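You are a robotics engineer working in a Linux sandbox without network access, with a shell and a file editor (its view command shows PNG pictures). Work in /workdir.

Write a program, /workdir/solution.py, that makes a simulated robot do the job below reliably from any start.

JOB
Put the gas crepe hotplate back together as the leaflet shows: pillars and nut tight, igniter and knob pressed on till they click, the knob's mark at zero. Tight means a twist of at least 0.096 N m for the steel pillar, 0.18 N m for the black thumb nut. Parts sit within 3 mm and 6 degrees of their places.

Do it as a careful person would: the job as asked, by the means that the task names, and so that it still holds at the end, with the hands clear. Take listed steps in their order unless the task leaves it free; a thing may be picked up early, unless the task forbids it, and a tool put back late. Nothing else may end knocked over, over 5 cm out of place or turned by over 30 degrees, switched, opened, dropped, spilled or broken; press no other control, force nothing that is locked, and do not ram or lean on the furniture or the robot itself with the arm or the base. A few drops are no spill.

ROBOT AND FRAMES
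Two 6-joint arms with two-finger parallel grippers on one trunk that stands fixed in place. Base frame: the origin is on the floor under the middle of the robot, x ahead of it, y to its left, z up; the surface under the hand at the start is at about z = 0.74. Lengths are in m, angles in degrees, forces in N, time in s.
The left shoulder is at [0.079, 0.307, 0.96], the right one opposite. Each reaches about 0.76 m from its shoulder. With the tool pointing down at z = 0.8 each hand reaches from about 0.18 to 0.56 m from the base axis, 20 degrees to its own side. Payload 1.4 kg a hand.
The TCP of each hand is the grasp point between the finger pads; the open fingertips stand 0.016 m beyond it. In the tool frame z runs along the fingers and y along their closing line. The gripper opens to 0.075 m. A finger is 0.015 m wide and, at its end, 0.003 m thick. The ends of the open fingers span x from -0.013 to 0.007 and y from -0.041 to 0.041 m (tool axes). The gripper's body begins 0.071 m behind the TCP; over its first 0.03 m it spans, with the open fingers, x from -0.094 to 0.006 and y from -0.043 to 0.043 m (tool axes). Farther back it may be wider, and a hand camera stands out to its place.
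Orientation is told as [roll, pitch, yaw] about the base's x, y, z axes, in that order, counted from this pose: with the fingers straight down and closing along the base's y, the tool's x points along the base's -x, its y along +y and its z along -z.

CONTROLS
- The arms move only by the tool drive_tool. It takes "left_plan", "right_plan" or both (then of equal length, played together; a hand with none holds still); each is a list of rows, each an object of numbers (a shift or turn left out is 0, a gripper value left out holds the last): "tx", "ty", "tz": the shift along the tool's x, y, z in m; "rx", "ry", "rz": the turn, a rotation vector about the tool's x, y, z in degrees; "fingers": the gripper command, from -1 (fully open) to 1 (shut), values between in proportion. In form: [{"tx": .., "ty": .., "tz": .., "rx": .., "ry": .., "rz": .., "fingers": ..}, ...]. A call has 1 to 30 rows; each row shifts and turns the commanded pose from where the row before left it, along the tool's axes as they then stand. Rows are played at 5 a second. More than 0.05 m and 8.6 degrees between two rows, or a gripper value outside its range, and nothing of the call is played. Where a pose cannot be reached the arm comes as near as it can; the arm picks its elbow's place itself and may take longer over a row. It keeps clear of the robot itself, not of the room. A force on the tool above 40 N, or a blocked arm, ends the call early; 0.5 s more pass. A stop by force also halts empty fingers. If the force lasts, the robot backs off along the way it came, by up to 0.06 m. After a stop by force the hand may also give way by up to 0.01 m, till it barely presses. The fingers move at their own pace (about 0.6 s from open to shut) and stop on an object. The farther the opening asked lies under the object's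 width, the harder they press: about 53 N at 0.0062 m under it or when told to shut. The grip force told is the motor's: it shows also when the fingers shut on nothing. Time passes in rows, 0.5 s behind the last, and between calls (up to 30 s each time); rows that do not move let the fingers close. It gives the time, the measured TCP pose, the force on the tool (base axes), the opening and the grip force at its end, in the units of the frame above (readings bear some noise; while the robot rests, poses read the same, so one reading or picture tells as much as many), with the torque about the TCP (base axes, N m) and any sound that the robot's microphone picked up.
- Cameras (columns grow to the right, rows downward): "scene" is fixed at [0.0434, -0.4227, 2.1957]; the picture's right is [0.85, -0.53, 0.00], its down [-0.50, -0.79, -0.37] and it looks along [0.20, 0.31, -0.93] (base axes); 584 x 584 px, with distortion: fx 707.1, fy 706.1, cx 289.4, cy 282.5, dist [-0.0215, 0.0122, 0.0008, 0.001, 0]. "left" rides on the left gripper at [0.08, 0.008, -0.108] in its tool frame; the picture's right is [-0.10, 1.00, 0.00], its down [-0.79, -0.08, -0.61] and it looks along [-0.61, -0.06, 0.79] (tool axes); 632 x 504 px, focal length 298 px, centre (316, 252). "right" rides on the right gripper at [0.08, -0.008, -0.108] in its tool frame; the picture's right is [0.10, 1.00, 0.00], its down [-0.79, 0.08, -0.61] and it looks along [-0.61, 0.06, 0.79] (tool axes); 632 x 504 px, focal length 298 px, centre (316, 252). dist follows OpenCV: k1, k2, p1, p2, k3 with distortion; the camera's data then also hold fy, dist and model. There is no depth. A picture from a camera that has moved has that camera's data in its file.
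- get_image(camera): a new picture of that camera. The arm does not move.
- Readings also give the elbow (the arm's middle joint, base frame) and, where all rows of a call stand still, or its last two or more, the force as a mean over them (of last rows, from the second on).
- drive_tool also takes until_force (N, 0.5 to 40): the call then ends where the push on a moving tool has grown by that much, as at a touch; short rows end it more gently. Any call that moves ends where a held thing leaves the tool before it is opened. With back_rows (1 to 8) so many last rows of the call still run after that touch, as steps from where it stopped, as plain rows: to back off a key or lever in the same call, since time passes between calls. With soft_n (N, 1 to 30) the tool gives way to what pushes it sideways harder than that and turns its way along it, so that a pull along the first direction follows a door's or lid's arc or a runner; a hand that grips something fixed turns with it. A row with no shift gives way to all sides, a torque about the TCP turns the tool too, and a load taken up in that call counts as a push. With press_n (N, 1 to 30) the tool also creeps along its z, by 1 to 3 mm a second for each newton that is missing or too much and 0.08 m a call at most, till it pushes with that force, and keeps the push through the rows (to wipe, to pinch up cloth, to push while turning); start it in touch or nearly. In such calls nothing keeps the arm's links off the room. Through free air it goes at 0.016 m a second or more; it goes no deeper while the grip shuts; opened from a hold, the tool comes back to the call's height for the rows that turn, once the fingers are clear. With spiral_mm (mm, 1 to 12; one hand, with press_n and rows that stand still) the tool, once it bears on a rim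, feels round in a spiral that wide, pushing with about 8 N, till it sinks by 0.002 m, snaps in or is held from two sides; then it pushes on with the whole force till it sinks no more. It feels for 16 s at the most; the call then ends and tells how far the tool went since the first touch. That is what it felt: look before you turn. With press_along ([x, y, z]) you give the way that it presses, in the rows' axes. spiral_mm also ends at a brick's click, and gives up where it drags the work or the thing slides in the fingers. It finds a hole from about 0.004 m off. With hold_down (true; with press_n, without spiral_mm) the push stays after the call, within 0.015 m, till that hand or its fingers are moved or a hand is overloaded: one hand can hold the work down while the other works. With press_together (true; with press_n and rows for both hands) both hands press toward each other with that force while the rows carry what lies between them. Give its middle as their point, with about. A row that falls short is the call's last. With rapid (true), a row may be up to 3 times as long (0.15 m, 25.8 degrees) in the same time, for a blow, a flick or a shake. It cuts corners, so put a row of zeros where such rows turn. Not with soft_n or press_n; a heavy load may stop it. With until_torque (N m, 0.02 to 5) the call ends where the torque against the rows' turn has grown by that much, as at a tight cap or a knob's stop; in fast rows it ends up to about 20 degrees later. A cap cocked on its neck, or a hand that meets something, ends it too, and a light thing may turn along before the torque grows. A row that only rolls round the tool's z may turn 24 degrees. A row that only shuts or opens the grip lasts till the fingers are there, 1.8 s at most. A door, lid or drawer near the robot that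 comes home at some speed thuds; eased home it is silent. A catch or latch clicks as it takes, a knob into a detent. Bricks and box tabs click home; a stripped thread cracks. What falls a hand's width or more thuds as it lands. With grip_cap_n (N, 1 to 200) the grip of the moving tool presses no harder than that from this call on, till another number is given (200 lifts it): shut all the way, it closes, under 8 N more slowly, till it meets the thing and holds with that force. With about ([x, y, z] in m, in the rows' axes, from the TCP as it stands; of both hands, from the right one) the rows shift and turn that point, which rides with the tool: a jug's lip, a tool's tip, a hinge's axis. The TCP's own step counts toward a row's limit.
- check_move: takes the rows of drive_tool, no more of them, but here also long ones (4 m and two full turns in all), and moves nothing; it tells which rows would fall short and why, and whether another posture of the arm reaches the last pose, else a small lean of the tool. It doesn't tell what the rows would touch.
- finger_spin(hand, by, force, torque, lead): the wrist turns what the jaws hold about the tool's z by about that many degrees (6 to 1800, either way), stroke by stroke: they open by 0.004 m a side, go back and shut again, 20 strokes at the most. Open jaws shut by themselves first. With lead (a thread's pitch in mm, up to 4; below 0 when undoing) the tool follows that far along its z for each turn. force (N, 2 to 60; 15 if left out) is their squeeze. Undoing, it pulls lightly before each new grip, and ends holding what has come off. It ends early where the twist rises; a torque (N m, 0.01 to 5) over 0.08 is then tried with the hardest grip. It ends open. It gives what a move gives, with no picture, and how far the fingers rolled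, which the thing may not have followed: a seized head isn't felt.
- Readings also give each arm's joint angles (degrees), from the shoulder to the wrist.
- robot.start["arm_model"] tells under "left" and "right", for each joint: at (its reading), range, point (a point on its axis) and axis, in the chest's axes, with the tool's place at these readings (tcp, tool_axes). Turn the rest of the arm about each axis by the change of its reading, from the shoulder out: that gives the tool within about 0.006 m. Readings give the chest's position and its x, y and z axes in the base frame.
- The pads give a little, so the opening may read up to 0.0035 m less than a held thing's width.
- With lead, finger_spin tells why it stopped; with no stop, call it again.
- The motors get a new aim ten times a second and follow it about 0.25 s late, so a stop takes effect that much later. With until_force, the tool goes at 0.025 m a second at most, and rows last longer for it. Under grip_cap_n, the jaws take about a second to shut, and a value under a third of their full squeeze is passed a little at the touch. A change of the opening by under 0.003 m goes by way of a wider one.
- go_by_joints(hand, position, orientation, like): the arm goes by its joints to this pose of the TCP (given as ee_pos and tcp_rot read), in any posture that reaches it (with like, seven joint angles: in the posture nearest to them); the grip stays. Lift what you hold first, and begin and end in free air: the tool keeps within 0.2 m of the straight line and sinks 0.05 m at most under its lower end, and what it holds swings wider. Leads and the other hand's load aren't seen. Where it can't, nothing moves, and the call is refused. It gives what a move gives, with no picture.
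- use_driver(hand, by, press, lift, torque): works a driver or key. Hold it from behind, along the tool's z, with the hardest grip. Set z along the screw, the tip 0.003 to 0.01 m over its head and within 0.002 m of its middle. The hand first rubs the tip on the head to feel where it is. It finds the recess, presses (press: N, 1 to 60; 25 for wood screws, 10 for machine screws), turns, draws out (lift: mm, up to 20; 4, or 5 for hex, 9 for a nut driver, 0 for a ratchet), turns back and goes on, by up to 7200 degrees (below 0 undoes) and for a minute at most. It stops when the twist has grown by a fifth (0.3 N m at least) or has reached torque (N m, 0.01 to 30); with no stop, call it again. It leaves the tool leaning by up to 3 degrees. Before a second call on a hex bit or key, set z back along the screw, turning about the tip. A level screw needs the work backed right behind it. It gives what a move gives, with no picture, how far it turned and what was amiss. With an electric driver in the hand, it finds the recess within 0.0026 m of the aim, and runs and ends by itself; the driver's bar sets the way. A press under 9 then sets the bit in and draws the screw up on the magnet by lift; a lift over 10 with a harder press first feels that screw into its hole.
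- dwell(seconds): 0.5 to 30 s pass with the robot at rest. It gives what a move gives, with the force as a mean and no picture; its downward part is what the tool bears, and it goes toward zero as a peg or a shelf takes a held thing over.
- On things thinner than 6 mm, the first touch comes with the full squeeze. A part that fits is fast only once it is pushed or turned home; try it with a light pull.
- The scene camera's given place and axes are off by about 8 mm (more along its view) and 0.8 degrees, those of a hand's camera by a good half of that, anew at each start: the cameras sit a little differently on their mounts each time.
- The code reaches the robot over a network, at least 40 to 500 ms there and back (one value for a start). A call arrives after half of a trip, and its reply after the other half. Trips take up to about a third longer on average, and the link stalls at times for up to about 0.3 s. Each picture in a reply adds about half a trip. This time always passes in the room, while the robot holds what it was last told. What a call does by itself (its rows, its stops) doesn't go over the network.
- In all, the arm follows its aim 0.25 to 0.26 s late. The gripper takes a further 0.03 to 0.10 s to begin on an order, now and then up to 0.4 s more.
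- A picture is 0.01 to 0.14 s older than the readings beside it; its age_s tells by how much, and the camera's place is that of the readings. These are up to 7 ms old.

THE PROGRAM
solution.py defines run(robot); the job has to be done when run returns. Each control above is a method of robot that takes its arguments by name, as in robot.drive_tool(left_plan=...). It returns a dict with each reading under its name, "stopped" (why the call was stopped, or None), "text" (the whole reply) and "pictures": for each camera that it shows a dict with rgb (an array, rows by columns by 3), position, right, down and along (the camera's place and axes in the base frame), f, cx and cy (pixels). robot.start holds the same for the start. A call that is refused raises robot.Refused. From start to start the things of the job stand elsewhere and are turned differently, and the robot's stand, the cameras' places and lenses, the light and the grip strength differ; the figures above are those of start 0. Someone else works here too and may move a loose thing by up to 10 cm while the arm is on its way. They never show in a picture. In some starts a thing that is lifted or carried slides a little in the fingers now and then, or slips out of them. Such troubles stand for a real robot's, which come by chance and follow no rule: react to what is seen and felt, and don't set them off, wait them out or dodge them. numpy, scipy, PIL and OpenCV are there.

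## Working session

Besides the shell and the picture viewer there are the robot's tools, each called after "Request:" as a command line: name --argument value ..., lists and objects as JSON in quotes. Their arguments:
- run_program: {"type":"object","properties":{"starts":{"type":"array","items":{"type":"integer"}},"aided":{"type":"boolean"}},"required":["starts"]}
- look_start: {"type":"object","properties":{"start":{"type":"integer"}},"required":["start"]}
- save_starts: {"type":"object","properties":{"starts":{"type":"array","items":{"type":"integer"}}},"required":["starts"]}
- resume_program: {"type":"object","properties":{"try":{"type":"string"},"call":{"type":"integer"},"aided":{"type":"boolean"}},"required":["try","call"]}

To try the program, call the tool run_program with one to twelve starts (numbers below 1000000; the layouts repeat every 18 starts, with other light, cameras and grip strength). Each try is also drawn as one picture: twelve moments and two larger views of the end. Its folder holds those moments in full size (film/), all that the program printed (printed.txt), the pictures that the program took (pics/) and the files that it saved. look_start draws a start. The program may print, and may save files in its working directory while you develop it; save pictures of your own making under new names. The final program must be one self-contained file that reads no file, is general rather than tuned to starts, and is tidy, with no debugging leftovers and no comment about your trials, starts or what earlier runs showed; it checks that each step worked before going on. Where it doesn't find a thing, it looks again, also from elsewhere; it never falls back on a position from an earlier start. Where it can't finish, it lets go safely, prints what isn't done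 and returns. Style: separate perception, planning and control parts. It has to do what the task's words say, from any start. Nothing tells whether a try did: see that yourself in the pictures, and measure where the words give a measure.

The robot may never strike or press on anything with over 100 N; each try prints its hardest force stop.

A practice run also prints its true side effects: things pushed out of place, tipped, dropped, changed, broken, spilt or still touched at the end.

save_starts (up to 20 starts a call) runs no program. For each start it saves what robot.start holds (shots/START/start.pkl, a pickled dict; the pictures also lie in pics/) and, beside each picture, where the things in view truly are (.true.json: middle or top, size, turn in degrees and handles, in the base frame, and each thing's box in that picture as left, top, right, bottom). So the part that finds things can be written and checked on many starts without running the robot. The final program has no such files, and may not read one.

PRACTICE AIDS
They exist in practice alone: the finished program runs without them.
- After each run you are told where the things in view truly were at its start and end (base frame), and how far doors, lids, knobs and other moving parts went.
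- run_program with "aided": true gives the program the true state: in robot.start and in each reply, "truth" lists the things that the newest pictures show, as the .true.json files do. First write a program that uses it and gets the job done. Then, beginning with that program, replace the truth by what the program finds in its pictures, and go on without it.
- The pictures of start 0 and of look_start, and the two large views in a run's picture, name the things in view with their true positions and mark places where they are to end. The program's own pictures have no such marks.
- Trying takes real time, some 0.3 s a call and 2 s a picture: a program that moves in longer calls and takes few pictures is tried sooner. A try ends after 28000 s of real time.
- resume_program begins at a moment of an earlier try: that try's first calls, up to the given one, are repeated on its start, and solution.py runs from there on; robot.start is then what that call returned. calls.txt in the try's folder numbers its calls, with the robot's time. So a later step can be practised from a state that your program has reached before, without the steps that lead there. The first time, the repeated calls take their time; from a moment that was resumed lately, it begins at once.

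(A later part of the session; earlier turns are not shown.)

```bash
cd /workdir; cat src/e_parts.py src/k_space.py
```

```text
# ======================================================================================
# Perception: the parts' shapes and their places on the body
# ======================================================================================

def corner_distance(*gaps):
    """Signed distance to a solid, from the signed gaps along its perpendicular directions."""
    return np.sqrt(sum(np.maximum(gap, 0) ** 2 for gap in gaps)) + np.minimum(np.maximum.reduce(gaps), 0)


class Drum:
    """An upright cylinder, or a tube if it has a bore."""

    def __init__(self, radius, low, high, centre=(0.0, 0.0), bore=None):
        self.radius, self.low, self.high, self.centre, self.bore = radius, low, high, np.array(centre[:2]), bore
        self.extent = length(self.centre) + radius
        self.corners = np.array([bearing(a) * radius + [*self.centre, z] for a in range(0, 360, 15) for z in (low, high)])

    def distance(self, points):
        r = np.hypot(points[..., 0] - self.centre[0], points[..., 1] - self.centre[1])
        across = r - self.radius if self.bore is None else np.maximum(r - self.radius, self.bore - r)
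        return corner_distance(across, np.maximum(self.low - points[..., 2], points[..., 2] - self.high))


class Block:
    """A box between two corners, turned about the frame's origin."""

    def __init__(self, first, second, R=np.eye(3)):
        self.middle, self.half, self.R = np.add(first, second) / 2, np.abs(np.subtract(first, second)) / 2, R
        self.corners = np.array(list(itertools.product(*zip(first, second)))) @ R.T
        self.high, self.extent = self.corners[:, 2].max(), np.linalg.norm(self.corners[:, :2], axis=1).max()

    def distance(self, points):
        return corner_distance(*np.moveaxis(np.abs(points @ self.R - self.middle) - self.half, -1, 0))


def lathe_outline(profile, eye, style, spacing, face=None):
    """Silhouette of a convex turned shape; with a face style, also the near edge of its end face."""
    toward, away = heading(eye), length(eye[:2])
    corners = [(0.0, profile[0][1]), *profile, (0.0, profile[-1][1])]
    halves, parts = [], []

    def arc(radius, z, first, last, edge):
        count = round(math.radians(abs(last - first)) * radius / spacing)
        return circle(radius, z, edge, count, toward + first, toward + last)

    for (r0, z0), (r1, z1) in zip(corners, corners[1:]):
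        cosine = (r0 * (z1 - z0) - (r0 - r1) * (eye[2] - z0)) / max((z1 - z0) * away, 1e-12)
        halves.append(math.degrees(math.acos(min(1.0, max(-1.0, cosine)))))
        if abs(cosine) < 1:
            count = round(min(math.hypot(r1 - r0, z1 - z0) / spacing, 12))
            parts += [segment(n * r0 + UP * z0, n * r1 + UP * z1, n * (z1 - z0) + UP * (r0 - r1), style, count)
                      for n in (bearing(toward - halves[-1]), bearing(toward + halves[-1]))]
    for (radius, z), below, above in zip(profile, halves, halves[1:]):
        parts += [arc(radius, z, below, above, style), arc(radius, z, -above, -below, style)]
    if face is not None and halves[-1] == 180:
        parts.append(arc(*profile[-1], -min(halves[-2], 80), min(halves[-2], 80), face))
    return joined(parts)


def hidden_by(solids, points, eye):
    """Which points lie behind these solids, seen from the eye."""
    along = points + unit(eye - points) * np.r_[0.0015, 0.003, np.arange(0.005, 0.13, 0.004)][:, None, None]
    return np.any([(solid.distance(along) < -0.0004).any(0) for solid in solids], 0)


def millimetres(*pairs):
    return [(r / 1000, z / 1000) for r, z in pairs]


class Kind:
    """A kind of thing. Its frame stands in the middle of its foot, z along its axis.

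    Repeat is the turn after which it looks the same, or 0 if it is round."""

    def __init__(self, name, solids, repeat=0, **facts):
        self.name, self.solids, self.repeat = name, solids, repeat
        self.radius, self.height = max(s.extent for s in solids), max(s.high for s in solids)
        self.__dict__.update(facts)


class Turned(Kind):
    """A small round part, given by its profile."""

    def __init__(self, name, profile, paint, style, face=None, extra=(), **facts):
        self.profile, self.style, self.face = millimetres(*profile), style, face
        self.body_height = self.profile[-1][1]
        super().__init__(name, [Drum(max(r for r, _ in self.profile), 0.0, self.body_height), *extra],
                         paint=paint, level=self.body_height - 0.003, **facts)

    def outline(self, eye):
        return lathe_outline(self.profile, eye, self.style, self.radius / 5, self.face)


def shield_outline(eye):
    toward = heading(eye)
    parts = [circle(0.080, 0.0175, BLUE_EDGE, 40, toward + 75, toward + 285), circle(0.0068, 0.003, BLUE_HOLE, 12),
             circle(0.0795, 0.0175, ANY_EDGE, 20, toward - 60, toward + 60), circle(0.077, 0.0036, ANY_EDGE, 16, toward + 130, toward + 230)]
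    if length(eye[:2]) > 0.08 + 0.25 * eye[2]:
        parts.append(circle(0.076, 0.0005, BLUE_EDGE, 16, toward - 45, toward + 45))
    return joined(parts)


NOZZLE_CIRCLE, HUB_RADIUS, HUB_TOP, BOSS_TOP, SPIGOT_TOP = 0.059, 0.018, 0.018, 0.012, 0.021
NOZZLES = [bearing(a) * NOZZLE_CIRCLE for a in range(0, 360, 60)]


def burner_outline(eye):
    parts = [circle(HUB_RADIUS, HUB_TOP, ANY_EDGE, 24), polygon([n[:2] * 0.115 for n in NOZZLES], HUB_TOP, DARK_EDGE, 2)]
    for nozzle in NOZZLES:
        spoke = Pose(nozzle, rot_z(heading(nozzle)))
        seen_from = spoke.inv().apply(eye)
        parts.append(lathe_outline([(0.012, 0.0), (0.012, BOSS_TOP)], seen_from, GREY_EDGE, 0.005, ANY_EDGE).moved(spoke))
        parts.append(circle(0.0053, SPIGOT_TOP, ANY_EDGE, 6).moved(spoke))
        for y in (-0.0058, 0.0058):
            z = 0.001 if seen_from[1] / y > 1 else 0.0095
            parts.append(segment((-0.038, y, z), (-0.014, y, z), (0, y, 0), GREY_EDGE, 4).moved(spoke))
    outline = joined(parts)
    return outline.where(~hidden_by(BURNER.solids, outline.points, eye))


PLATE_RADIUS, PLATE_TOP, HANDLE_LEG = 0.1202, 0.009, 0.0217
HANDLES = [Pose(R=rot_z(turn)) @ Pose([0.0, 0.1218, 0.0408], rot_x(-10.5)) for turn in (0, 180)]


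def handles_outline(eye):
    rods = [((-0.015, 0, 0), (0.015, 0, 0))] + [((x, 0, -0.006), (x, 0, -0.03)) for x in (-HANDLE_LEG, HANDLE_LEG)]
    return joined([rod(eye, *handle.apply(ends), 0.0027, ANY_EDGE, 6) for handle in HANDLES for ends in rods])


def plate_outline(eye):
    return lathe_outline([(PLATE_RADIUS, 0.0), (PLATE_RADIUS, PLATE_TOP)], eye, DARK_EDGE, 0.007) + handles_outline(eye)


BOARD_TOP = 0.012


def board_outline(eye):
    return polygon([(-0.028, -0.1), (0.028, -0.1), (0.028, 0.1), (-0.028, 0.1)], BOARD_TOP, ANY_EDGE, 14)


def leaflet_outline(eye):
    sides = [segment((0.003, y, 0.005), (0.04, y, 0.073), (0, y, 0), GREY_EDGE, 10) for y in (-0.209, 0.209)]
    return joined([segment((-0.002, -0.2, 0.0), (-0.002, 0.2, 0.0), (-1, 0, 0), GREY_EDGE, 40), *sides])


def mark_outline(eye):
    return polygon([(0.0021, -0.002), (0.0159, -0.002), (0.0159, 0.002), (0.0021, 0.002)], 0.0223, BRIGHT_EDGE, 7).where(
        np.r_[0:7, 14:21, 24])


def knob_outline(eye):
    return Turned.outline(KNOB, eye) + mark_outline(eye)


def igniter_outline(eye):
    return Turned.outline(IGNITER, eye) + flanks(eye, 0.0009, 0.054, 0.059, ANY_EDGE, 2)


PILLAR = Turned("steel pillar", [(8.2, 0), (8.8, 1), (8.85, 64), (7, 68)], "white", ANY_EDGE, GREY_EDGE)
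IGNITER = Turned("white igniter", [(8, 0), (8, 48), (4.5, 52)], "white", ANY_EDGE, extra=[Drum(0.001, 0.052, 0.059)],
                 outline=igniter_outline)
SLEEVE = Turned("copper sleeve", [(12, 0), (12.4, 1), (12.4, 19), (11.5, 20)], "copper", RED_EDGE)
NUT = Turned("black thumb nut", [(10.3, 0), (13.4, 5.8), (13.5, 16)], "black", DARK_EDGE)
CAP = Turned("brass flame cap", [(12.6, 0.7), (12.75, 13.4), (11.1, 15.8)], "brass", BRASS_EDGE, BRIGHT_EDGE)
KNOB = Turned("gas knob", [(17.8, 0), (16.7, 20.7), (15.5, 22)], "black", DARK_EDGE, repeat=360, outline=knob_outline)
SHIELD = Kind("blue drip shield", [Drum(0.08, 0.0, 0.018, bore=0.078), Drum(0.078, 0.0, 0.002)],
              paint="blue", level=0.001, outline=shield_outline)
BURNER = Kind("star burner", [Drum(HUB_RADIUS, 0.0, HUB_TOP)]
              + [Block((-0.05, -0.0058, 0.001), (0.05, 0.0058, 0.0098), rot_z(yaw)) for yaw in (0, 60, 120)]
              + [Drum(0.012, 0.0, BOSS_TOP, n) for n in NOZZLES] + [Drum(0.0057, 0.0, SPIGOT_TOP, n) for n in NOZZLES],
              repeat=60, paint="grey", level=0.008, outline=burner_outline)
PLATE = Kind("baking plate", [Drum(PLATE_RADIUS, 0.0, PLATE_TOP)]
             + [Block((-0.025, 0.112, 0.0), (0.025, 0.126, 0.044), rot_z(yaw)) for yaw in (0, 180)],
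             repeat=180, paint="black", level=0.006, outline=plate_outline)
BOARD = Kind("peg board", [Block((-0.028, -0.1, 0.0), (0.028, 0.1, BOARD_TOP)), Block((-0.004, -0.08, 0.0), (0.004, 0.08, 0.021))],
             repeat=180, paint="beech", level=0.011, outline=board_outline)
LEAFLET = Kind("leaflet", [Block((0.0, -0.21, 0.0), (0.012, 0.21, 0.3), rot_y(29))],
               repeat=360, paint="grey", level=0.003, outline=leaflet_outline)
BODY = Kind("hotplate body", [Drum(PAN_RADIUS, 0.0, PAN_RIM, bore=PAN_WALL), Drum(PAN_RADIUS, 0.0, PAN_FLOOR),
                              Drum(0.006, PAN_FLOOR, HEX_TOP), Drum(0.003, HEX_TOP, POST_TOP),
                              Block((-BOX_FRONT, -BOX_HALF_WIDTH, 0.0), (-0.11, BOX_HALF_WIDTH, BOX_TOP)),
                              Drum(0.0035, BOX_TOP, SPINDLE_TOP, SPINDLE)]
            + [Drum(0.004, PAN_FLOOR, PIN_TOP, bearing(a) * STUD_CIRCLE) for a in (*STUD_HEADINGS, PIN_HEADING)], repeat=360)


class Thing:
    """A thing of some kind at a pose in the base frame."""

    def __init__(self, kind, pose):
        self.kind, self.pose, self.seat = kind, pose, None

    @property
    def middle(self):
        return self.pose.apply(UP * self.kind.height / 2)

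    def distance(self, points):
        local = self.pose.inv().apply(points)
        return np.min([solid.distance(local) for solid in self.kind.solids], 0)

    def blot_out(self, view):
        """Marks the thing's place in a view as hidden."""
        for solid in self.kind.solids:
            corners = (view.camera.inv() @ self.pose).apply(solid.corners)
            if corners[:, 2].min() > 0.01:
                view.cover(corners, 3)

    def reversed(self):
        """The same thing end for end."""
        return Thing(self.kind, self.pose @ Pose(UP * self.kind.body_height, rot_x(180)))


# Where the parts sit, in the body's frame.
SEATS = {PILLAR: [Pose(bearing(a) * STUD_CIRCLE + UP * PAN_FLOOR) for a in STUD_HEADINGS],
         IGNITER: [Pose(bearing(PIN_HEADING) * STUD_CIRCLE + UP * PAN_FLOOR)],
         SHIELD: [Pose(UP * PAN_FLOOR)], SLEEVE: [Pose(UP * 0.042)], BURNER: [Pose(UP * 0.062, rot_z(30))], NUT: [Pose(UP * 0.080)],
         CAP: [Pose(rot_z(30) @ nozzle + UP * 0.074) for nozzle in NOZZLES],
         PLATE: [Pose(UP * 0.108)], KNOB: [Pose([*SPINDLE, 0.041], rot_z(180))]}
# ======================================================================================
# Planning: free space, paths and places to look from
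# ======================================================================================

FAR = 0.03
SIGHT_LINE = np.array([-math.sin(math.radians(20)), 0.0, math.cos(math.radians(20))])


def finger_balls():
    """Balls (x, y, z, radius) that fill one finger, y counted from its pad."""
    balls = []
    for z, thickness in ((16, 3), (9, 3.6), (1, 4.6), (-9, 6), (-20, 9.5), (-33, 14), (-48, 19), (-64, 23)):
        r = thickness / 2
        front, back = 6 - 0.04 * z - r, -12 - 0.66 * (16 - z) + r
        balls += [(x, r, z, r) for x in np.linspace(back, front, 2 + int((front - back) / max(7, thickness)))]
    return np.array(balls) / 1000


def hand_balls():
    """Balls that fill the gripper's body, its rail, the camera on its bracket and the wrist."""
    balls = [(x, y, z, 18) for x in (-76, -55, -33, -12) for y in (-25, 0, 25) for z in (-89, -115, -140)]
    balls += [(x, y, -84, 13) for x in (-70, -45, -20, 0) for y in (-52, 52)]
    balls += [(x, y, z, 12) for x, z in ((83, -112), (70, -126)) for y in (-18, -6, 6, 18)]
    balls += [(48, 0, -135, 14), (24, 0, -140, 16), (-44, 0, -170, 40), (-44, 0, -215, 40)]
    return np.array(balls) / 1000


FINGER_BALLS, HAND_BALLS = finger_balls(), hand_balls()


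def gripper_balls(opening):
    finger = FINGER_BALLS + [0, opening / 2, 0, 0]
    return np.concatenate([finger, finger * [1, -1, 1, 1], HAND_BALLS])


def load_balls(kind, in_tool):
    """Balls round a held thing, in the tool's frame."""
    if isinstance(kind, Turned):
        points, radius = np.outer(np.linspace(0.005, kind.height - 0.005, 5), UP), kind.radius
    else:
        points, radius = np.array([bearing(a) * r * kind.radius for a in range(0, 360, 12) for r in (0.3, 0.6, 0.95)]), 0.008
    return np.c_[in_tool.apply(points), np.full(len(points), radius)]


class Space:
    """The table and the things on it, as obstacles."""

    def __init__(self, table, things):
        self.table, self.things = table, list(things)

    def without(self, *things):
        return Space(self.table, [t for t in self.things if t not in things])

    def gaps(self, balls, poses):
        """For each pose, the least gap of these balls to the things, and that to the table."""
        points = np.array([pose.apply(balls[:, :3]) for pose in poses])
        radii = np.broadcast_to(balls[:, 3], points.shape[:2])
        gaps, above = np.full(radii.shape, FAR), points[..., 2] - radii - self.table
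        for thing in self.things:
            if thing.pose.tilt < 45:
                near = ((above < thing.pose.p[2] - self.table + thing.kind.height + FAR)
                        & (np.hypot(*np.moveaxis(points[..., :2] - thing.pose.p[:2], -1, 0)) - radii < thing.kind.radius + FAR))
            else:
                near = np.linalg.norm(points - thing.middle, axis=-1) - radii < thing.kind.height + FAR
            if near.any():
                gaps[near] = np.minimum(gaps[near], thing.distance(points[near]) - radii[near])
        return gaps.min(1), above.min(1)

    def clearance(self, balls, poses):
        return float(np.min(self.gaps(balls, poses)))


def within_reach(linkage, pose):
    """The pose, drawn in toward the shoulder as far as the elbow needs."""
    inward = unit((arm_base(linkage.hand) - pose.p) * [1, 1, 0])
    for _ in range(80):
        if linkage.joints(pose)[2] > FOREARM_BEND + 7:
            break
        pose = pose.shifted(inward * 0.001)
    return pose


def between(linkage, first, last):
    """Poses along the straight way in joint space."""
    a, b = linkage.joints(first), linkage.joints(last)
    count = 2 + int(np.max(np.abs(b - a) * [1, 1, 1, 0.5, 0.5, 0.3]) / 1.5)
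    return [linkage.pose(a + (b - a) * t) for t in np.linspace(0, 1, count)]


def column(linkage, pose, height, step=0.025):
    """Poses from this one straight up to a height, as far as the arm allows."""
    rise = height - pose.p[2]
    return [within_reach(linkage, pose.raised(z)) for z in np.linspace(0, rise, 2 + int(rise / step))[1:]] if rise > 0.001 else []


def plan_path(linkage, start, goal, space, balls, margin=0.018):
    """Up, across and down again, at the lowest height that keeps the margin; it halts at the corners."""
    for height in min(start.p[2], goal.p[2]) + np.arange(0, 0.3, 0.015):
        up, down = [start] + column(linkage, start, height), [goal] + column(linkage, goal, height)
        if space.clearance(balls, between(linkage, up[-1], down[-1])) >= margin:
            break
    return (up[1:] + up[-1:] if len(up) > 1 else []) + (down[-1:] if len(down) > 1 else []) + down[::-1]


def rest_pose(hand):
    yaw = 40 * SIDE[hand]
    return Pose(arm_base(hand) + bearing(yaw) * 0.24 + UP * 0.02, tool_axes(yaw))


def plan_look(linkage, target, distance, space, earlier=(), steep=1.0, floor=0.0):
    """A tool pose whose camera sees the target from about that distance, unlike the earlier poses."""
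    hand, balls, options = linkage.hand, gripper_balls(MAX_OPENING), []
    toward, others = heading(target - arm_base(hand)), [linkage.joints(pose) for pose in earlier]
    for scale, lean, turn in itertools.product((1, 1.25, 1.55, 1.9, 2.4, 3.0), range(-20, 45, 10), range(-75, 76, 15)):
        R = tool_axes(toward + turn, lean)
        pose = Pose(target - R @ (SIGHT_LINE * distance * scale + MOUNT[hand].p), R)
        q = linkage.joints(pose)
        if joint_margin(q) > 5 and pose.p[2] > space.table + floor and length(pose.p[:2]) > 0.24:
            likeness = max((1 - min(length((q - other) * [1, 1, 1, 1, 1, 0.6]) / 55, 1) for other in others), default=0)
            options.append((2 * math.log(scale) + steep * ((lean + 10) / 50) ** 2 + 0.2 * (turn / 75) ** 2 + 3 * likeness, pose))
    for _, pose in sorted(options, key=lambda option: option[0]):
        if space.clearance(balls, [pose]) > 0.025:
            return pose
    return None
```

```bash
cd /workdir; cat src/l_plan.py src/f_find.py
```

```text
# ======================================================================================
# Planning: holds, and the legs by which a part gets to its seat
# ======================================================================================

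YAWS = np.arange(0, 360, 10)
STAGING_COST = 2.5
SHIELD_FLARE = 8.0

# For each kind: the width between the pads, the height of the fingertips over its foot, and the grip force.
GRIPS = {PILLAR: (0.018, 0.040, 35), IGNITER: (0.016, 0.031, 25), SLEEVE: (0.025, 0.005, 20), NUT: (0.027, 0.0055, 25),
         CAP: (0.0255, 0.004, 20), KNOB: (0.035, 0.006, 30), BURNER: (0.036, 0.0118, 45), SHIELD: (0.005, 0.006, 55),
         PLATE: (0.005, None, 200)}


class Hold:
    """A way to hold a part: the tool's pose in the part's frame, before a turn about the part's axis."""

    def __init__(self, kind, tool, cost=0.0):
        self.kind, self.tool, self.cost = kind, tool, cost
        self.width, _, self.force = GRIPS[kind]
        self.opening = self.width + (0.014 if kind in (SHIELD, PLATE) else 0.012)

    def at(self, pose, yaw):
        return pose @ Pose(R=rot_z(yaw)) @ self.tool

    def way_out(self, pose, yaw):
        """The direction in which the open fingers come off the part."""
        return pose.R @ rot_z(yaw) @ HANDLES[0].R[:, 2] if self.kind is PLATE else UP


def pinch(point, lean, pad):
    """The leaning tool that has a point (x, z) of its pads at this point."""
    R = tool_axes(0, lean)
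    return Pose(point - R @ [pad[0], 0.0, pad[1]], R)


def holds_of(kind):
    height = GRIPS[kind][1]
    if kind in (PILLAR, IGNITER):
        return [Hold(kind, pinch(UP * height, lean, (-0.003, 0.017 if abs(lean) < 60 else 0.012)))
                for lean in (-90, -55, -50, -45, -40, -20, -10, 0, 10, 20, 30, 37, 44, 50, 55, 90)]
    if kind is PLATE:
        return [Hold(kind, HANDLES[0] @ Pose(R=rot_z(turn)) @ pinch(np.array([x, 0, -0.031]), lean, (-0.002, 0.0165)), abs(lean - 20) / 30)
                for turn in (0, 180) for x in (HANDLE_LEG,) for lean in (5, 15, 25, 35, 45)]
    corners = [(lean, (-0.003 + 0.007 * np.clip(lean / 30, -1, 1), 0.017)) for lean in (-20, -10, 0, 10, 20, 30, 37, 44, 50, 54)]
    if kind is SHIELD:
        walls = [Pose([0.0, side * 0.077, height], rot_x(-side * SHIELD_FLARE)) for side in (-1, 1)]
        return [Hold(kind, wall @ pinch(np.zeros(3), lean, pad)) for lean, pad in corners for wall in walls]
    return [Hold(kind, pinch(UP * height, lean, pad)) for lean, pad in corners]


HOLDS = {kind: holds_of(kind) for kind in GRIPS}


def tool_costs(linkage, tools, balls, space, rises=(0.0, 0.02, 0.045)):
    """How awkward it is to bring the tool straight down to each pose; infinite where it cannot be done."""
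    leans = np.array([angle_between(tool.R[:, 2], -UP) for tool in tools])
    margins = np.array([joint_margin(linkage.joints(tool)) if lean < 60 else 0 for tool, lean in zip(tools, leans)])
    costs, good = np.full(len(tools), math.inf), np.nonzero(margins > 1.5)[0]
    if len(good):
        gap, floor = (np.reshape(gaps, (len(good), -1)).min(1)
                      for gaps in space.gaps(balls, [tools[k].raised(rise) for k in good for rise in rises]))
        crowding = np.array([0.26 - length(tools[k].apply([0.05, 0.0, -0.1])[:2]) for k in good])
        cost = np.sum(np.maximum([leans[good] / 35, (14 - margins[good]) / 9, (0.008 - gap) / 0.004, crowding / 0.05], 0) ** 2, 0)
        costs[good] = np.where((gap > 0.001) & (floor > 0.0015), cost, math.inf)
    return costs


def levelled(pose):
    """The pose of a lying round part, rolled so that its y axis is level."""
    y = unit(np.cross(UP, pose.R[:, 2]))
    return Pose(pose.p, np.c_[np.cross(y, pose.R[:, 2]), y, pose.R[:, 2]]) if pose.tilt > 45 else pose


def hold_costs(linkage, kind, pose, space):
    """The cost of each hold, at each yaw, on a part with this pose."""
    costs = np.full((len(HOLDS[kind]), len(YAWS)), math.inf)
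    used = slice(None, None, 1 if pose.tilt < 45 and kind is not PLATE else len(YAWS) // 2)
    if length((pose.p - arm_base(linkage.hand))[:2]) < 0.74 + kind.radius:
        for row, hold in enumerate(HOLDS[kind]):
            tools = [hold.at(pose, yaw) for yaw in YAWS[used]]
            costs[row, used] = hold.cost + tool_costs(linkage, tools, gripper_balls(hold.opening), space)
    return costs


def best_leg(kind, first, second):
    """The cheapest hold that suits both tables of costs: its cost, its row, and its yaw at either end."""
    period = kind.repeat // 10 or 1
    first, second = (costs.reshape(len(costs), -1, period) for costs in (first, second))
    total = first.min(1) + second.min(1)
    row, offset = np.unravel_index(np.argmin(total), total.shape)
    return (total[row, offset], row, *(YAWS[np.argmin(costs[row, :, offset]) * period + offset] for costs in (first, second)))


class Leg:
    """One carry of a part by one hand, to its seat or to a stop on the table."""

    def __init__(self, hand, thing, goal, final, cost, row, pick_yaw, place_yaw):
        self.hand, self.thing, self.final, self.cost = hand, thing, final, cost
        self.hold, self.yaw = HOLDS[thing.kind][row], pick_yaw
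        self.goal = goal @ Pose(R=rot_z(place_yaw - pick_yaw))


def free_spots(kind, space, border, hands, count):
    """Places on the table, well apart, where a part can be left between two legs."""
    points = np.array([(x, y, space.table) for x in np.arange(0.2, 0.72, 0.02) for y in np.arange(-0.6, 0.6, 0.02)])
    room = np.min([thing.distance(points + UP * 0.004) for thing in space.things], 0) - kind.radius
    room = np.minimum(room, [depth_within(border, point) - kind.radius + 0.01 for point in points])
    reach = np.max([np.linalg.norm((points - arm_base(hand))[:, :2], axis=1) for hand in hands], 0)
    worth = np.where((room > 0.012) & (reach < 0.68), np.minimum(room, 0.06) - 0.25 * np.abs(reach - 0.45), -math.inf)
    spots = []
    while len(spots) < count and np.isfinite(worth.max()):
        spots.append(points[np.argmax(worth)])
        worth[np.linalg.norm(points - spots[-1], axis=1) < 0.05] = -math.inf
    return spots


def plan_leg(linkages, thing, seat, space, border):
    """The first leg of the best way from where a part is to its seat, or None."""
    kind, space = thing.kind, space.without(thing)
    thing.pose = levelled(thing.pose)
    picks = {hand: hold_costs(linkages[hand], kind, thing.pose, space) for hand in HANDS}
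    places = {hand: hold_costs(linkages[hand], kind, seat, space) for hand in HANDS}
    legs = [Leg(hand, thing, seat, True, *best_leg(kind, picks[hand], places[hand])) for hand in HANDS]
    for first, second in itertools.product(HANDS, HANDS):
        if picks[first].min() + places[second].min() + STAGING_COST + 1 > min(leg.cost for leg in legs):
            continue
        for spot in free_spots(kind, space, border, (first, second), 8):
            stops = {hand: hold_costs(linkages[hand], kind, Pose(spot), space) for hand in {first, second}}
            for steps in range(kind.repeat // 10 or 1):
                there, onward = (np.roll(stops[hand], -steps, 1) for hand in (first, second))
                leg = Leg(first, thing, Pose(spot, rot_z(10 * steps)), False, *best_leg(kind, picks[first], there))
                leg.cost += STAGING_COST + best_leg(kind, onward, places[second])[0]
                legs.append(leg)
    best = min(legs, key=lambda leg: leg.cost)
    return best if np.isfinite(best.cost) else None


def plan_stroke(linkage, kind, pose, space):
    """The hold with the widest free swing about a part's axis: its worth, itself, and the yaws at which its strokes begin and end."""
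    options = []
    for hold in HOLDS[kind]:
        balls = gripper_balls(hold.opening)
        costs = tool_costs(linkage, [hold.at(pose, yaw) for yaw in range(0, 360, 5)], balls, space, (0.0,))
        free = costs < min(costs.min() + 1.6, 1e9)
        for start in np.nonzero(free & ~np.roll(free, 1))[0]:
            run = int(np.argmin(np.roll(free, -start))) - 1
            middle, half = 5 * start + 2.5 * run, min(2.5 * run, 100)
            if run > 2:
                options.append((math.log(half) - 0.25 * costs.min(), hold, middle + half, middle - half))
    return max(options, key=lambda option: option[0], default=None)
# ======================================================================================
# Perception: finding things on the table
# ======================================================================================

CELL = 0.002
STANDING, LYING = (6, 6, 1, 0.2, 0.2, 4), (8, 8, 3, 8, 8, 10)
LEAST_MERIT = 0.27


def ramp(x, start, end):
    return np.clip((x - start) / (end - start), 0, 1)


def tints(view):
    """Logarithms of brightness, of green to red and of blue to red."""
    logs = np.log(cv2.GaussianBlur(view.rgb, (0, 0), 0.8) + 6)
    return np.stack([logs.mean(-1), logs[..., 1] - logs[..., 0], logs[..., 2] - logs[..., 0]], -1)


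def wood_tint(views):
    """The usual tint of the table in one camera's pictures."""
    samples = np.concatenate([tints(view)[view.clear > 0][::40] for view in views])
    return np.median(samples[(samples[:, 2] < -0.25) & (samples[:, 2] > -1.0) & (samples[:, 1] > -0.35)], 0)


def dye(view, wood):
    """Gives the view a map, 0 to 255, of each paint; the table's wood is the yardstick."""
    light, green, blue = np.moveaxis(tints(view) - wood.astype(np.float32), -1, 0)
    woody = ramp(np.abs(blue), 0.3, 0.15) * ramp(np.abs(green), 0.2, 0.1)
    table = (woody > 0.9) & (view.clear > 0)
    if table.sum() > 20000:
        light = light - np.clip(np.median(light[table]), -0.3, 0.3)
    grey = ramp(blue, 0.1, 0.25) * ramp(blue, 0.95, 0.75) * ramp(green, -0.12, 0.0)
    paints = {"wood": woody, "beech": woody * ramp(green, -0.01, -0.05) * ramp(light, -0.3, 0.0), "grey": grey,
              "black": grey * ramp(light, -0.15, -0.5), "white": grey * ramp(light, -0.55, -0.25),
              "brass": ramp(blue, -0.2, -0.45) * ramp(green, -0.35, -0.2), "copper": ramp(green, -0.2, -0.35),
              "blue": ramp(blue, 0.65, 0.9)}
    view.paints = {name: np.uint8(share * 255) for name, share in paints.items()}
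    return view


def fit_thing(thing, views, spread, reaches=(5, 3, 2), others=(), pivot=None):
    """Lays a thing's outline on the edges in the views. The spread is that of its shift (mm) and turn (degrees)
    about its middle, or about a pivot and along the pivot's axes.

    Returns the thing in its new pose, the share of its outline that lies on edges, and how many samples were in sight."""
    pivot = pivot or Pose(thing.middle)
    from_pivot = pivot.inv() @ thing.pose

    def moved(x):
        return pivot @ Pose().nudged(x) @ from_pivot

    def outline(eye):
        whole = thing.kind.outline(eye)
        for other in others:
            there = other.pose.inv() @ thing.pose
            whole = whole.where(~hidden_by(other.kind.solids, there.apply(whole.points), there.apply(eye)))
        return whole

    sights = [(view, outline, lambda x, camera=view.camera.inv(): camera @ moved(x)) for view in views]
    x, _, agree, count = fit_edges(sights, np.zeros(6), 0, spread, reaches)
    return Thing(thing.kind, moved(x)), agree / max(count, 1), count


def seek_thing(thing, view, spread, others=(), pivot=None):
    """As fit_thing in one view, for a thing that may be far off: it also starts from the best of many guesses."""
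    pivot = pivot or Pose(thing.middle)
    nudges = np.random.default_rng(0).normal(size=(400, 6)) * spread * 1.5
    guesses = [pivot @ Pose().nudged(x) @ pivot.inv() @ thing.pose for x in nudges]
    outline = thing.kind.outline(thing.pose.inv().apply(view.camera.p))
    scores = placement_scores(view, outline, [view.camera.inv() @ pose for pose in guesses], 3)
    fits = [fit_thing(Thing(thing.kind, pose), [view], spread, (9, 5, 3, 2), others, pivot)
            for pose in [thing.pose] + [guesses[k] for k in np.argsort(-scores)[:4]]]
    return max(fits, key=lambda fit: fit[1] + 0.1 * (fit is fits[0]))


def best_views(views, thing, count):
    """The views that show the thing from nearest and highest."""
    points = thing.pose.apply(thing.kind.outline(np.array([0.1, 0.0, 0.3])).points)

    def worth(view):
        offset = view.camera.p - thing.pose.p
        return view.shows(view.project(points)).mean() * offset[2] / length(offset) ** 2

    ranked = sorted(((worth(view), k) for k, view in enumerate(views)), reverse=True)[:count]
    return [views[k] for value, k in ranked if value > max(0.3 * ranked[0][0], 0.5)]


def turn_thing(thing, views):
    """The plate or the knob, turned so that its handles or its mark lie on theirs in the views."""
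    outline, step, full = (handles_outline, 2, 14) if thing.kind is PLATE else (mark_outline, 6, 100)

    def score(pose):
        return sum(placement_scores(view, outline(pose.inv().apply(view.camera.p)), [view.camera.inv() @ pose], 2, full=full)[0]
                   for view in views)

    return Thing(thing.kind, max((thing.pose @ Pose(R=rot_z(turn)) for turn in range(0, thing.kind.repeat, step)), key=score))


def stances(kind, table):
    """The ways in which a thing may rest over the origin: poses, and the level at which it shows best."""
    turns = {BURNER: range(0, 60, 6), BOARD: range(0, 180, 4), LEAFLET: range(-30, 31, 2)}.get(kind, [0])
    found = [([Pose(UP * table, rot_z(turn)) for turn in turns], table + kind.level)]
    if kind in (PILLAR, IGNITER):
        found.append(([Pose(UP * (table + BOARD_TOP))], table + BOARD_TOP + kind.level))
        lying = Pose([-kind.body_height / 2, 0, table + 0.011], rot_y(90))
        found.append(([Pose(R=rot_z(turn)) @ lying for turn in range(0, 180, 12)], table + 0.014))
    return found


def clash(first, second):
    """Whether two things could not both be where they are."""
    if first.kind.radius > second.kind.radius:
        first, second = second, first
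    if second.kind in (BOARD, PLATE):
        return first.pose.tilt < 45 and second.distance(first.pose.raised(0.003).p) < -0.001
    axis = first.pose.apply(np.outer(np.linspace(0.15, 0.85, 6) * first.kind.height, UP))
    return second.distance(axis).min() < min(0.6 * first.kind.radius, 0.01)


def depth_within(border, point):
    return cv2.pointPolygonTest(border, (float(point[0]), float(point[1])), True)


class Chart:
    """Maps of a part of the table from above, put together from several views."""

    def __init__(self, views, table, middle, reach, known, border=None):
        self.views, self.table, self.known, self.maps = views, table, [], {}
        self.corner = np.asarray(middle[:2]) - reach
        self.shape = tuple(int(2 * r / CELL) for r in reach)
        x, y = (np.float32(self.corner[k] + CELL * np.arange(self.shape[k])) for k in range(2))
        self.points = np.stack(np.broadcast_arrays(x[:, None], y[None], np.float32(0)), -1)
        self.clear, self.weights = [view.clear * np.uint8(255) for view in views], []
        for view in views:
            offset = self.points + np.float32(UP * table - view.camera.p)
            square = np.einsum("ijk,ijk->ij", offset, offset)
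            ahead = offset @ np.float32(view.camera.R[:, 2]) > 0.08
            self.weights.append(np.float32((view.camera.p[2] - table) / 255) / square * (square < 0.3) * ahead)
        self.wood = self.level("wood", table)
        self.border = self.table_border() if border is None else border
        for thing in known:
            self.learn(thing)

    def table_border(self):
        """The outline round the large stretches of wood."""
        wood = cv2.morphologyEx(np.uint8(self.wood > 0.5), cv2.MORPH_OPEN, np.ones((15, 15), np.uint8))
        _, labels, stats, _ = cv2.connectedComponentsWithStats(wood)
        large = (labels > 0) & (stats[labels, cv2.CC_STAT_AREA] > 0.25 * stats[1:, cv2.CC_STAT_AREA].max())
        return cv2.convexHull(self.points[large][:, :2].copy())

    def learn(self, thing):
        """Takes a thing as known; a tall one is blotted out of the views."""
        self.known.append(thing)
        hull = {BODY: np.r_[circle(PAN_RADIUS, 0.0, ANY_EDGE, 30).points, circle(PAN_RADIUS, PAN_RIM, ANY_EDGE, 30).points],
                LEAFLET: np.array(list(itertools.product([0], np.linspace(-0.21, 0.21, 15), np.linspace(0, 0.3, 15)))) @ rot_y(29).T}
        if thing.kind in hull:
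            for view, clear in zip(self.views, self.clear):
                seen = view.camera.inv().apply(thing.pose.apply(hull[thing.kind]))
                if (seen[:, 2] > 0.03).any():
                    cv2.fillConvexPoly(clear, cv2.convexHull(np.int32(view.pixels(seen[seen[:, 2] > 0.03]))), 0)
            self.maps = {}

    def level(self, paint, z):
        """The mean share of a paint, over the views, on the level plane at height z."""
        if (paint, z) not in self.maps:
            total = np.zeros(self.shape + (2,), np.float32) + np.float32([0, 0.3])
            for view, clear, weight in zip(self.views, self.clear, self.weights):
                lens = np.array([[view.f, 0, view.centre[0]], [0, view.f, view.centre[1]], [0, 0, 1]])
                grid = np.c_[[0, CELL, 0], [CELL, 0, 0], np.r_[self.corner, z] - view.camera.p]
                total += weight[..., None] * cv2.warpPerspective(
                    np.dstack([view.paints[paint] & clear, clear]), lens @ view.camera.R.T @ grid, self.shape[::-1],
                    flags=cv2.INTER_LINEAR | cv2.WARP_INVERSE_MAP)
            self.maps[paint, z] = total[..., 0] / total[..., 1]
        return self.maps[paint, z]

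    def match(self, kind, pose, z):
        """For each cell: how much more of its paint a thing there has than its surroundings, which must be wood in part."""
        half = int((kind.radius + (kind.height / 2 if pose.tilt > 45 else 0) + 0.014) / CELL)
        steps = np.arange(-half, half + 1) * CELL
        inside = np.uint8(Thing(kind, pose).distance(np.stack(np.broadcast_arrays(steps[:, None], steps[None], z), -1)) < 0)
        away = cv2.distanceTransform(1 - inside, cv2.DIST_L2, 3) * CELL
        inside, ring = (np.float32(mask / mask.sum()) for mask in (inside, (away > 0.004) & (away < 0.012)))
        contrast = cv2.filter2D(self.level(kind.paint, z), -1, inside - ring, borderType=cv2.BORDER_CONSTANT)
        return contrast * (cv2.filter2D(self.wood, -1, ring, borderType=cv2.BORDER_CONSTANT) > 0.2)

    def seeds(self, kind, count):
        """Likely poses of things of a kind, each with its contrast."""
        for poses, z in stances(kind, self.table):
            matches = np.array([self.match(kind, pose, z) for pose in poses])
            score, left = matches.max(0), count
            while left and score.max() > 0.15:
                cell = np.unravel_index(np.argmax(score), self.shape)
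                seed = Thing(kind, poses[int(np.argmax(matches[:, cell[0], cell[1]]))].shifted(self.points[cell]))
                if self.possible(seed):
                    left -= 1
                    yield seed, float(score[cell])
                cv2.circle(score, (int(cell[1]), int(cell[0])), int(np.clip(kind.radius, 0.016, 0.05) / CELL), 0, -1)

    def possible(self, thing):
        if depth_within(self.border, thing.middle) < -0.004:
            return False
        on_board = thing.pose.tilt < 45 and thing.pose.p[2] > self.table + BOARD_TOP / 2
        if on_board and not any(other.kind is BOARD and other.distance(thing.pose.p) < 0.005 for other in self.known):
            return False
        return not any(clash(thing, other) for other in self.known if other.kind is not BOARD or not on_board)

    def candidates(self, kind, count):
        """Fitted things of a kind with their merits."""
        found = []
        for seed, contrast in self.seeds(kind, count):
            views, lying, seed_height = best_views(self.views, seed, 5), seed.pose.tilt > 45, seed.pose.p[2]
            if not views:
                continue
            if kind in (PLATE, KNOB):
                seed = turn_thing(fit_thing(seed, views, STANDING, (14, 9, 5) if kind is PLATE else (5, 3))[0], views)
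            ends = [seed, seed.reversed()] if kind is IGNITER and lying else [seed]
            reaches = (5, 3, 2) if isinstance(kind, Turned) else (14, 9, 5, 3, 2)
            thing, share, _ = max((fit_thing(end, views, LYING if lying else STANDING, reaches) for end in ends), key=lambda fit: fit[1])
            if not lying:
                thing.pose = Pose([*thing.pose.p[:2], seed_height], rot_z(thing.pose.yaw))
            thing.merit = share * math.sqrt(contrast) * min(1.0, 0.5 + 0.2 * len(views))
            if thing.merit > LEAST_MERIT:
                found.append(thing)
        return found

    def find(self, wanted):
        """The best set of things that do not clash; wanted lists a kind as often as it is missing."""
        found = []
        for paint in dict.fromkeys((kind.paint, isinstance(kind, Turned) or kind) for kind in wanted):
            kinds = [kind for kind in wanted if (kind.paint, isinstance(kind, Turned) or kind) == paint]
            pool = [thing for kind in dict.fromkeys(kinds) for thing in self.candidates(kind, len(kinds) + 2)]
            pool.sort(key=lambda thing: -thing.merit)
            for thing in max((best_set([first] + pool, kinds) for first in pool), default=[],
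                             key=lambda things: sum(thing.merit - 0.2 for thing in things)):
                self.learn(thing)
                found.append(thing)
        return found


def best_set(pool, kinds):
    """Takes things in their order, as long as their kind is wanted and they do not clash."""
    chosen = []
    for thing in pool:
        if sum(other.kind is thing.kind for other in chosen) < kinds.count(thing.kind) and not any(clash(thing, other) for other in chosen):
            chosen.append(thing)
    return chosen
```

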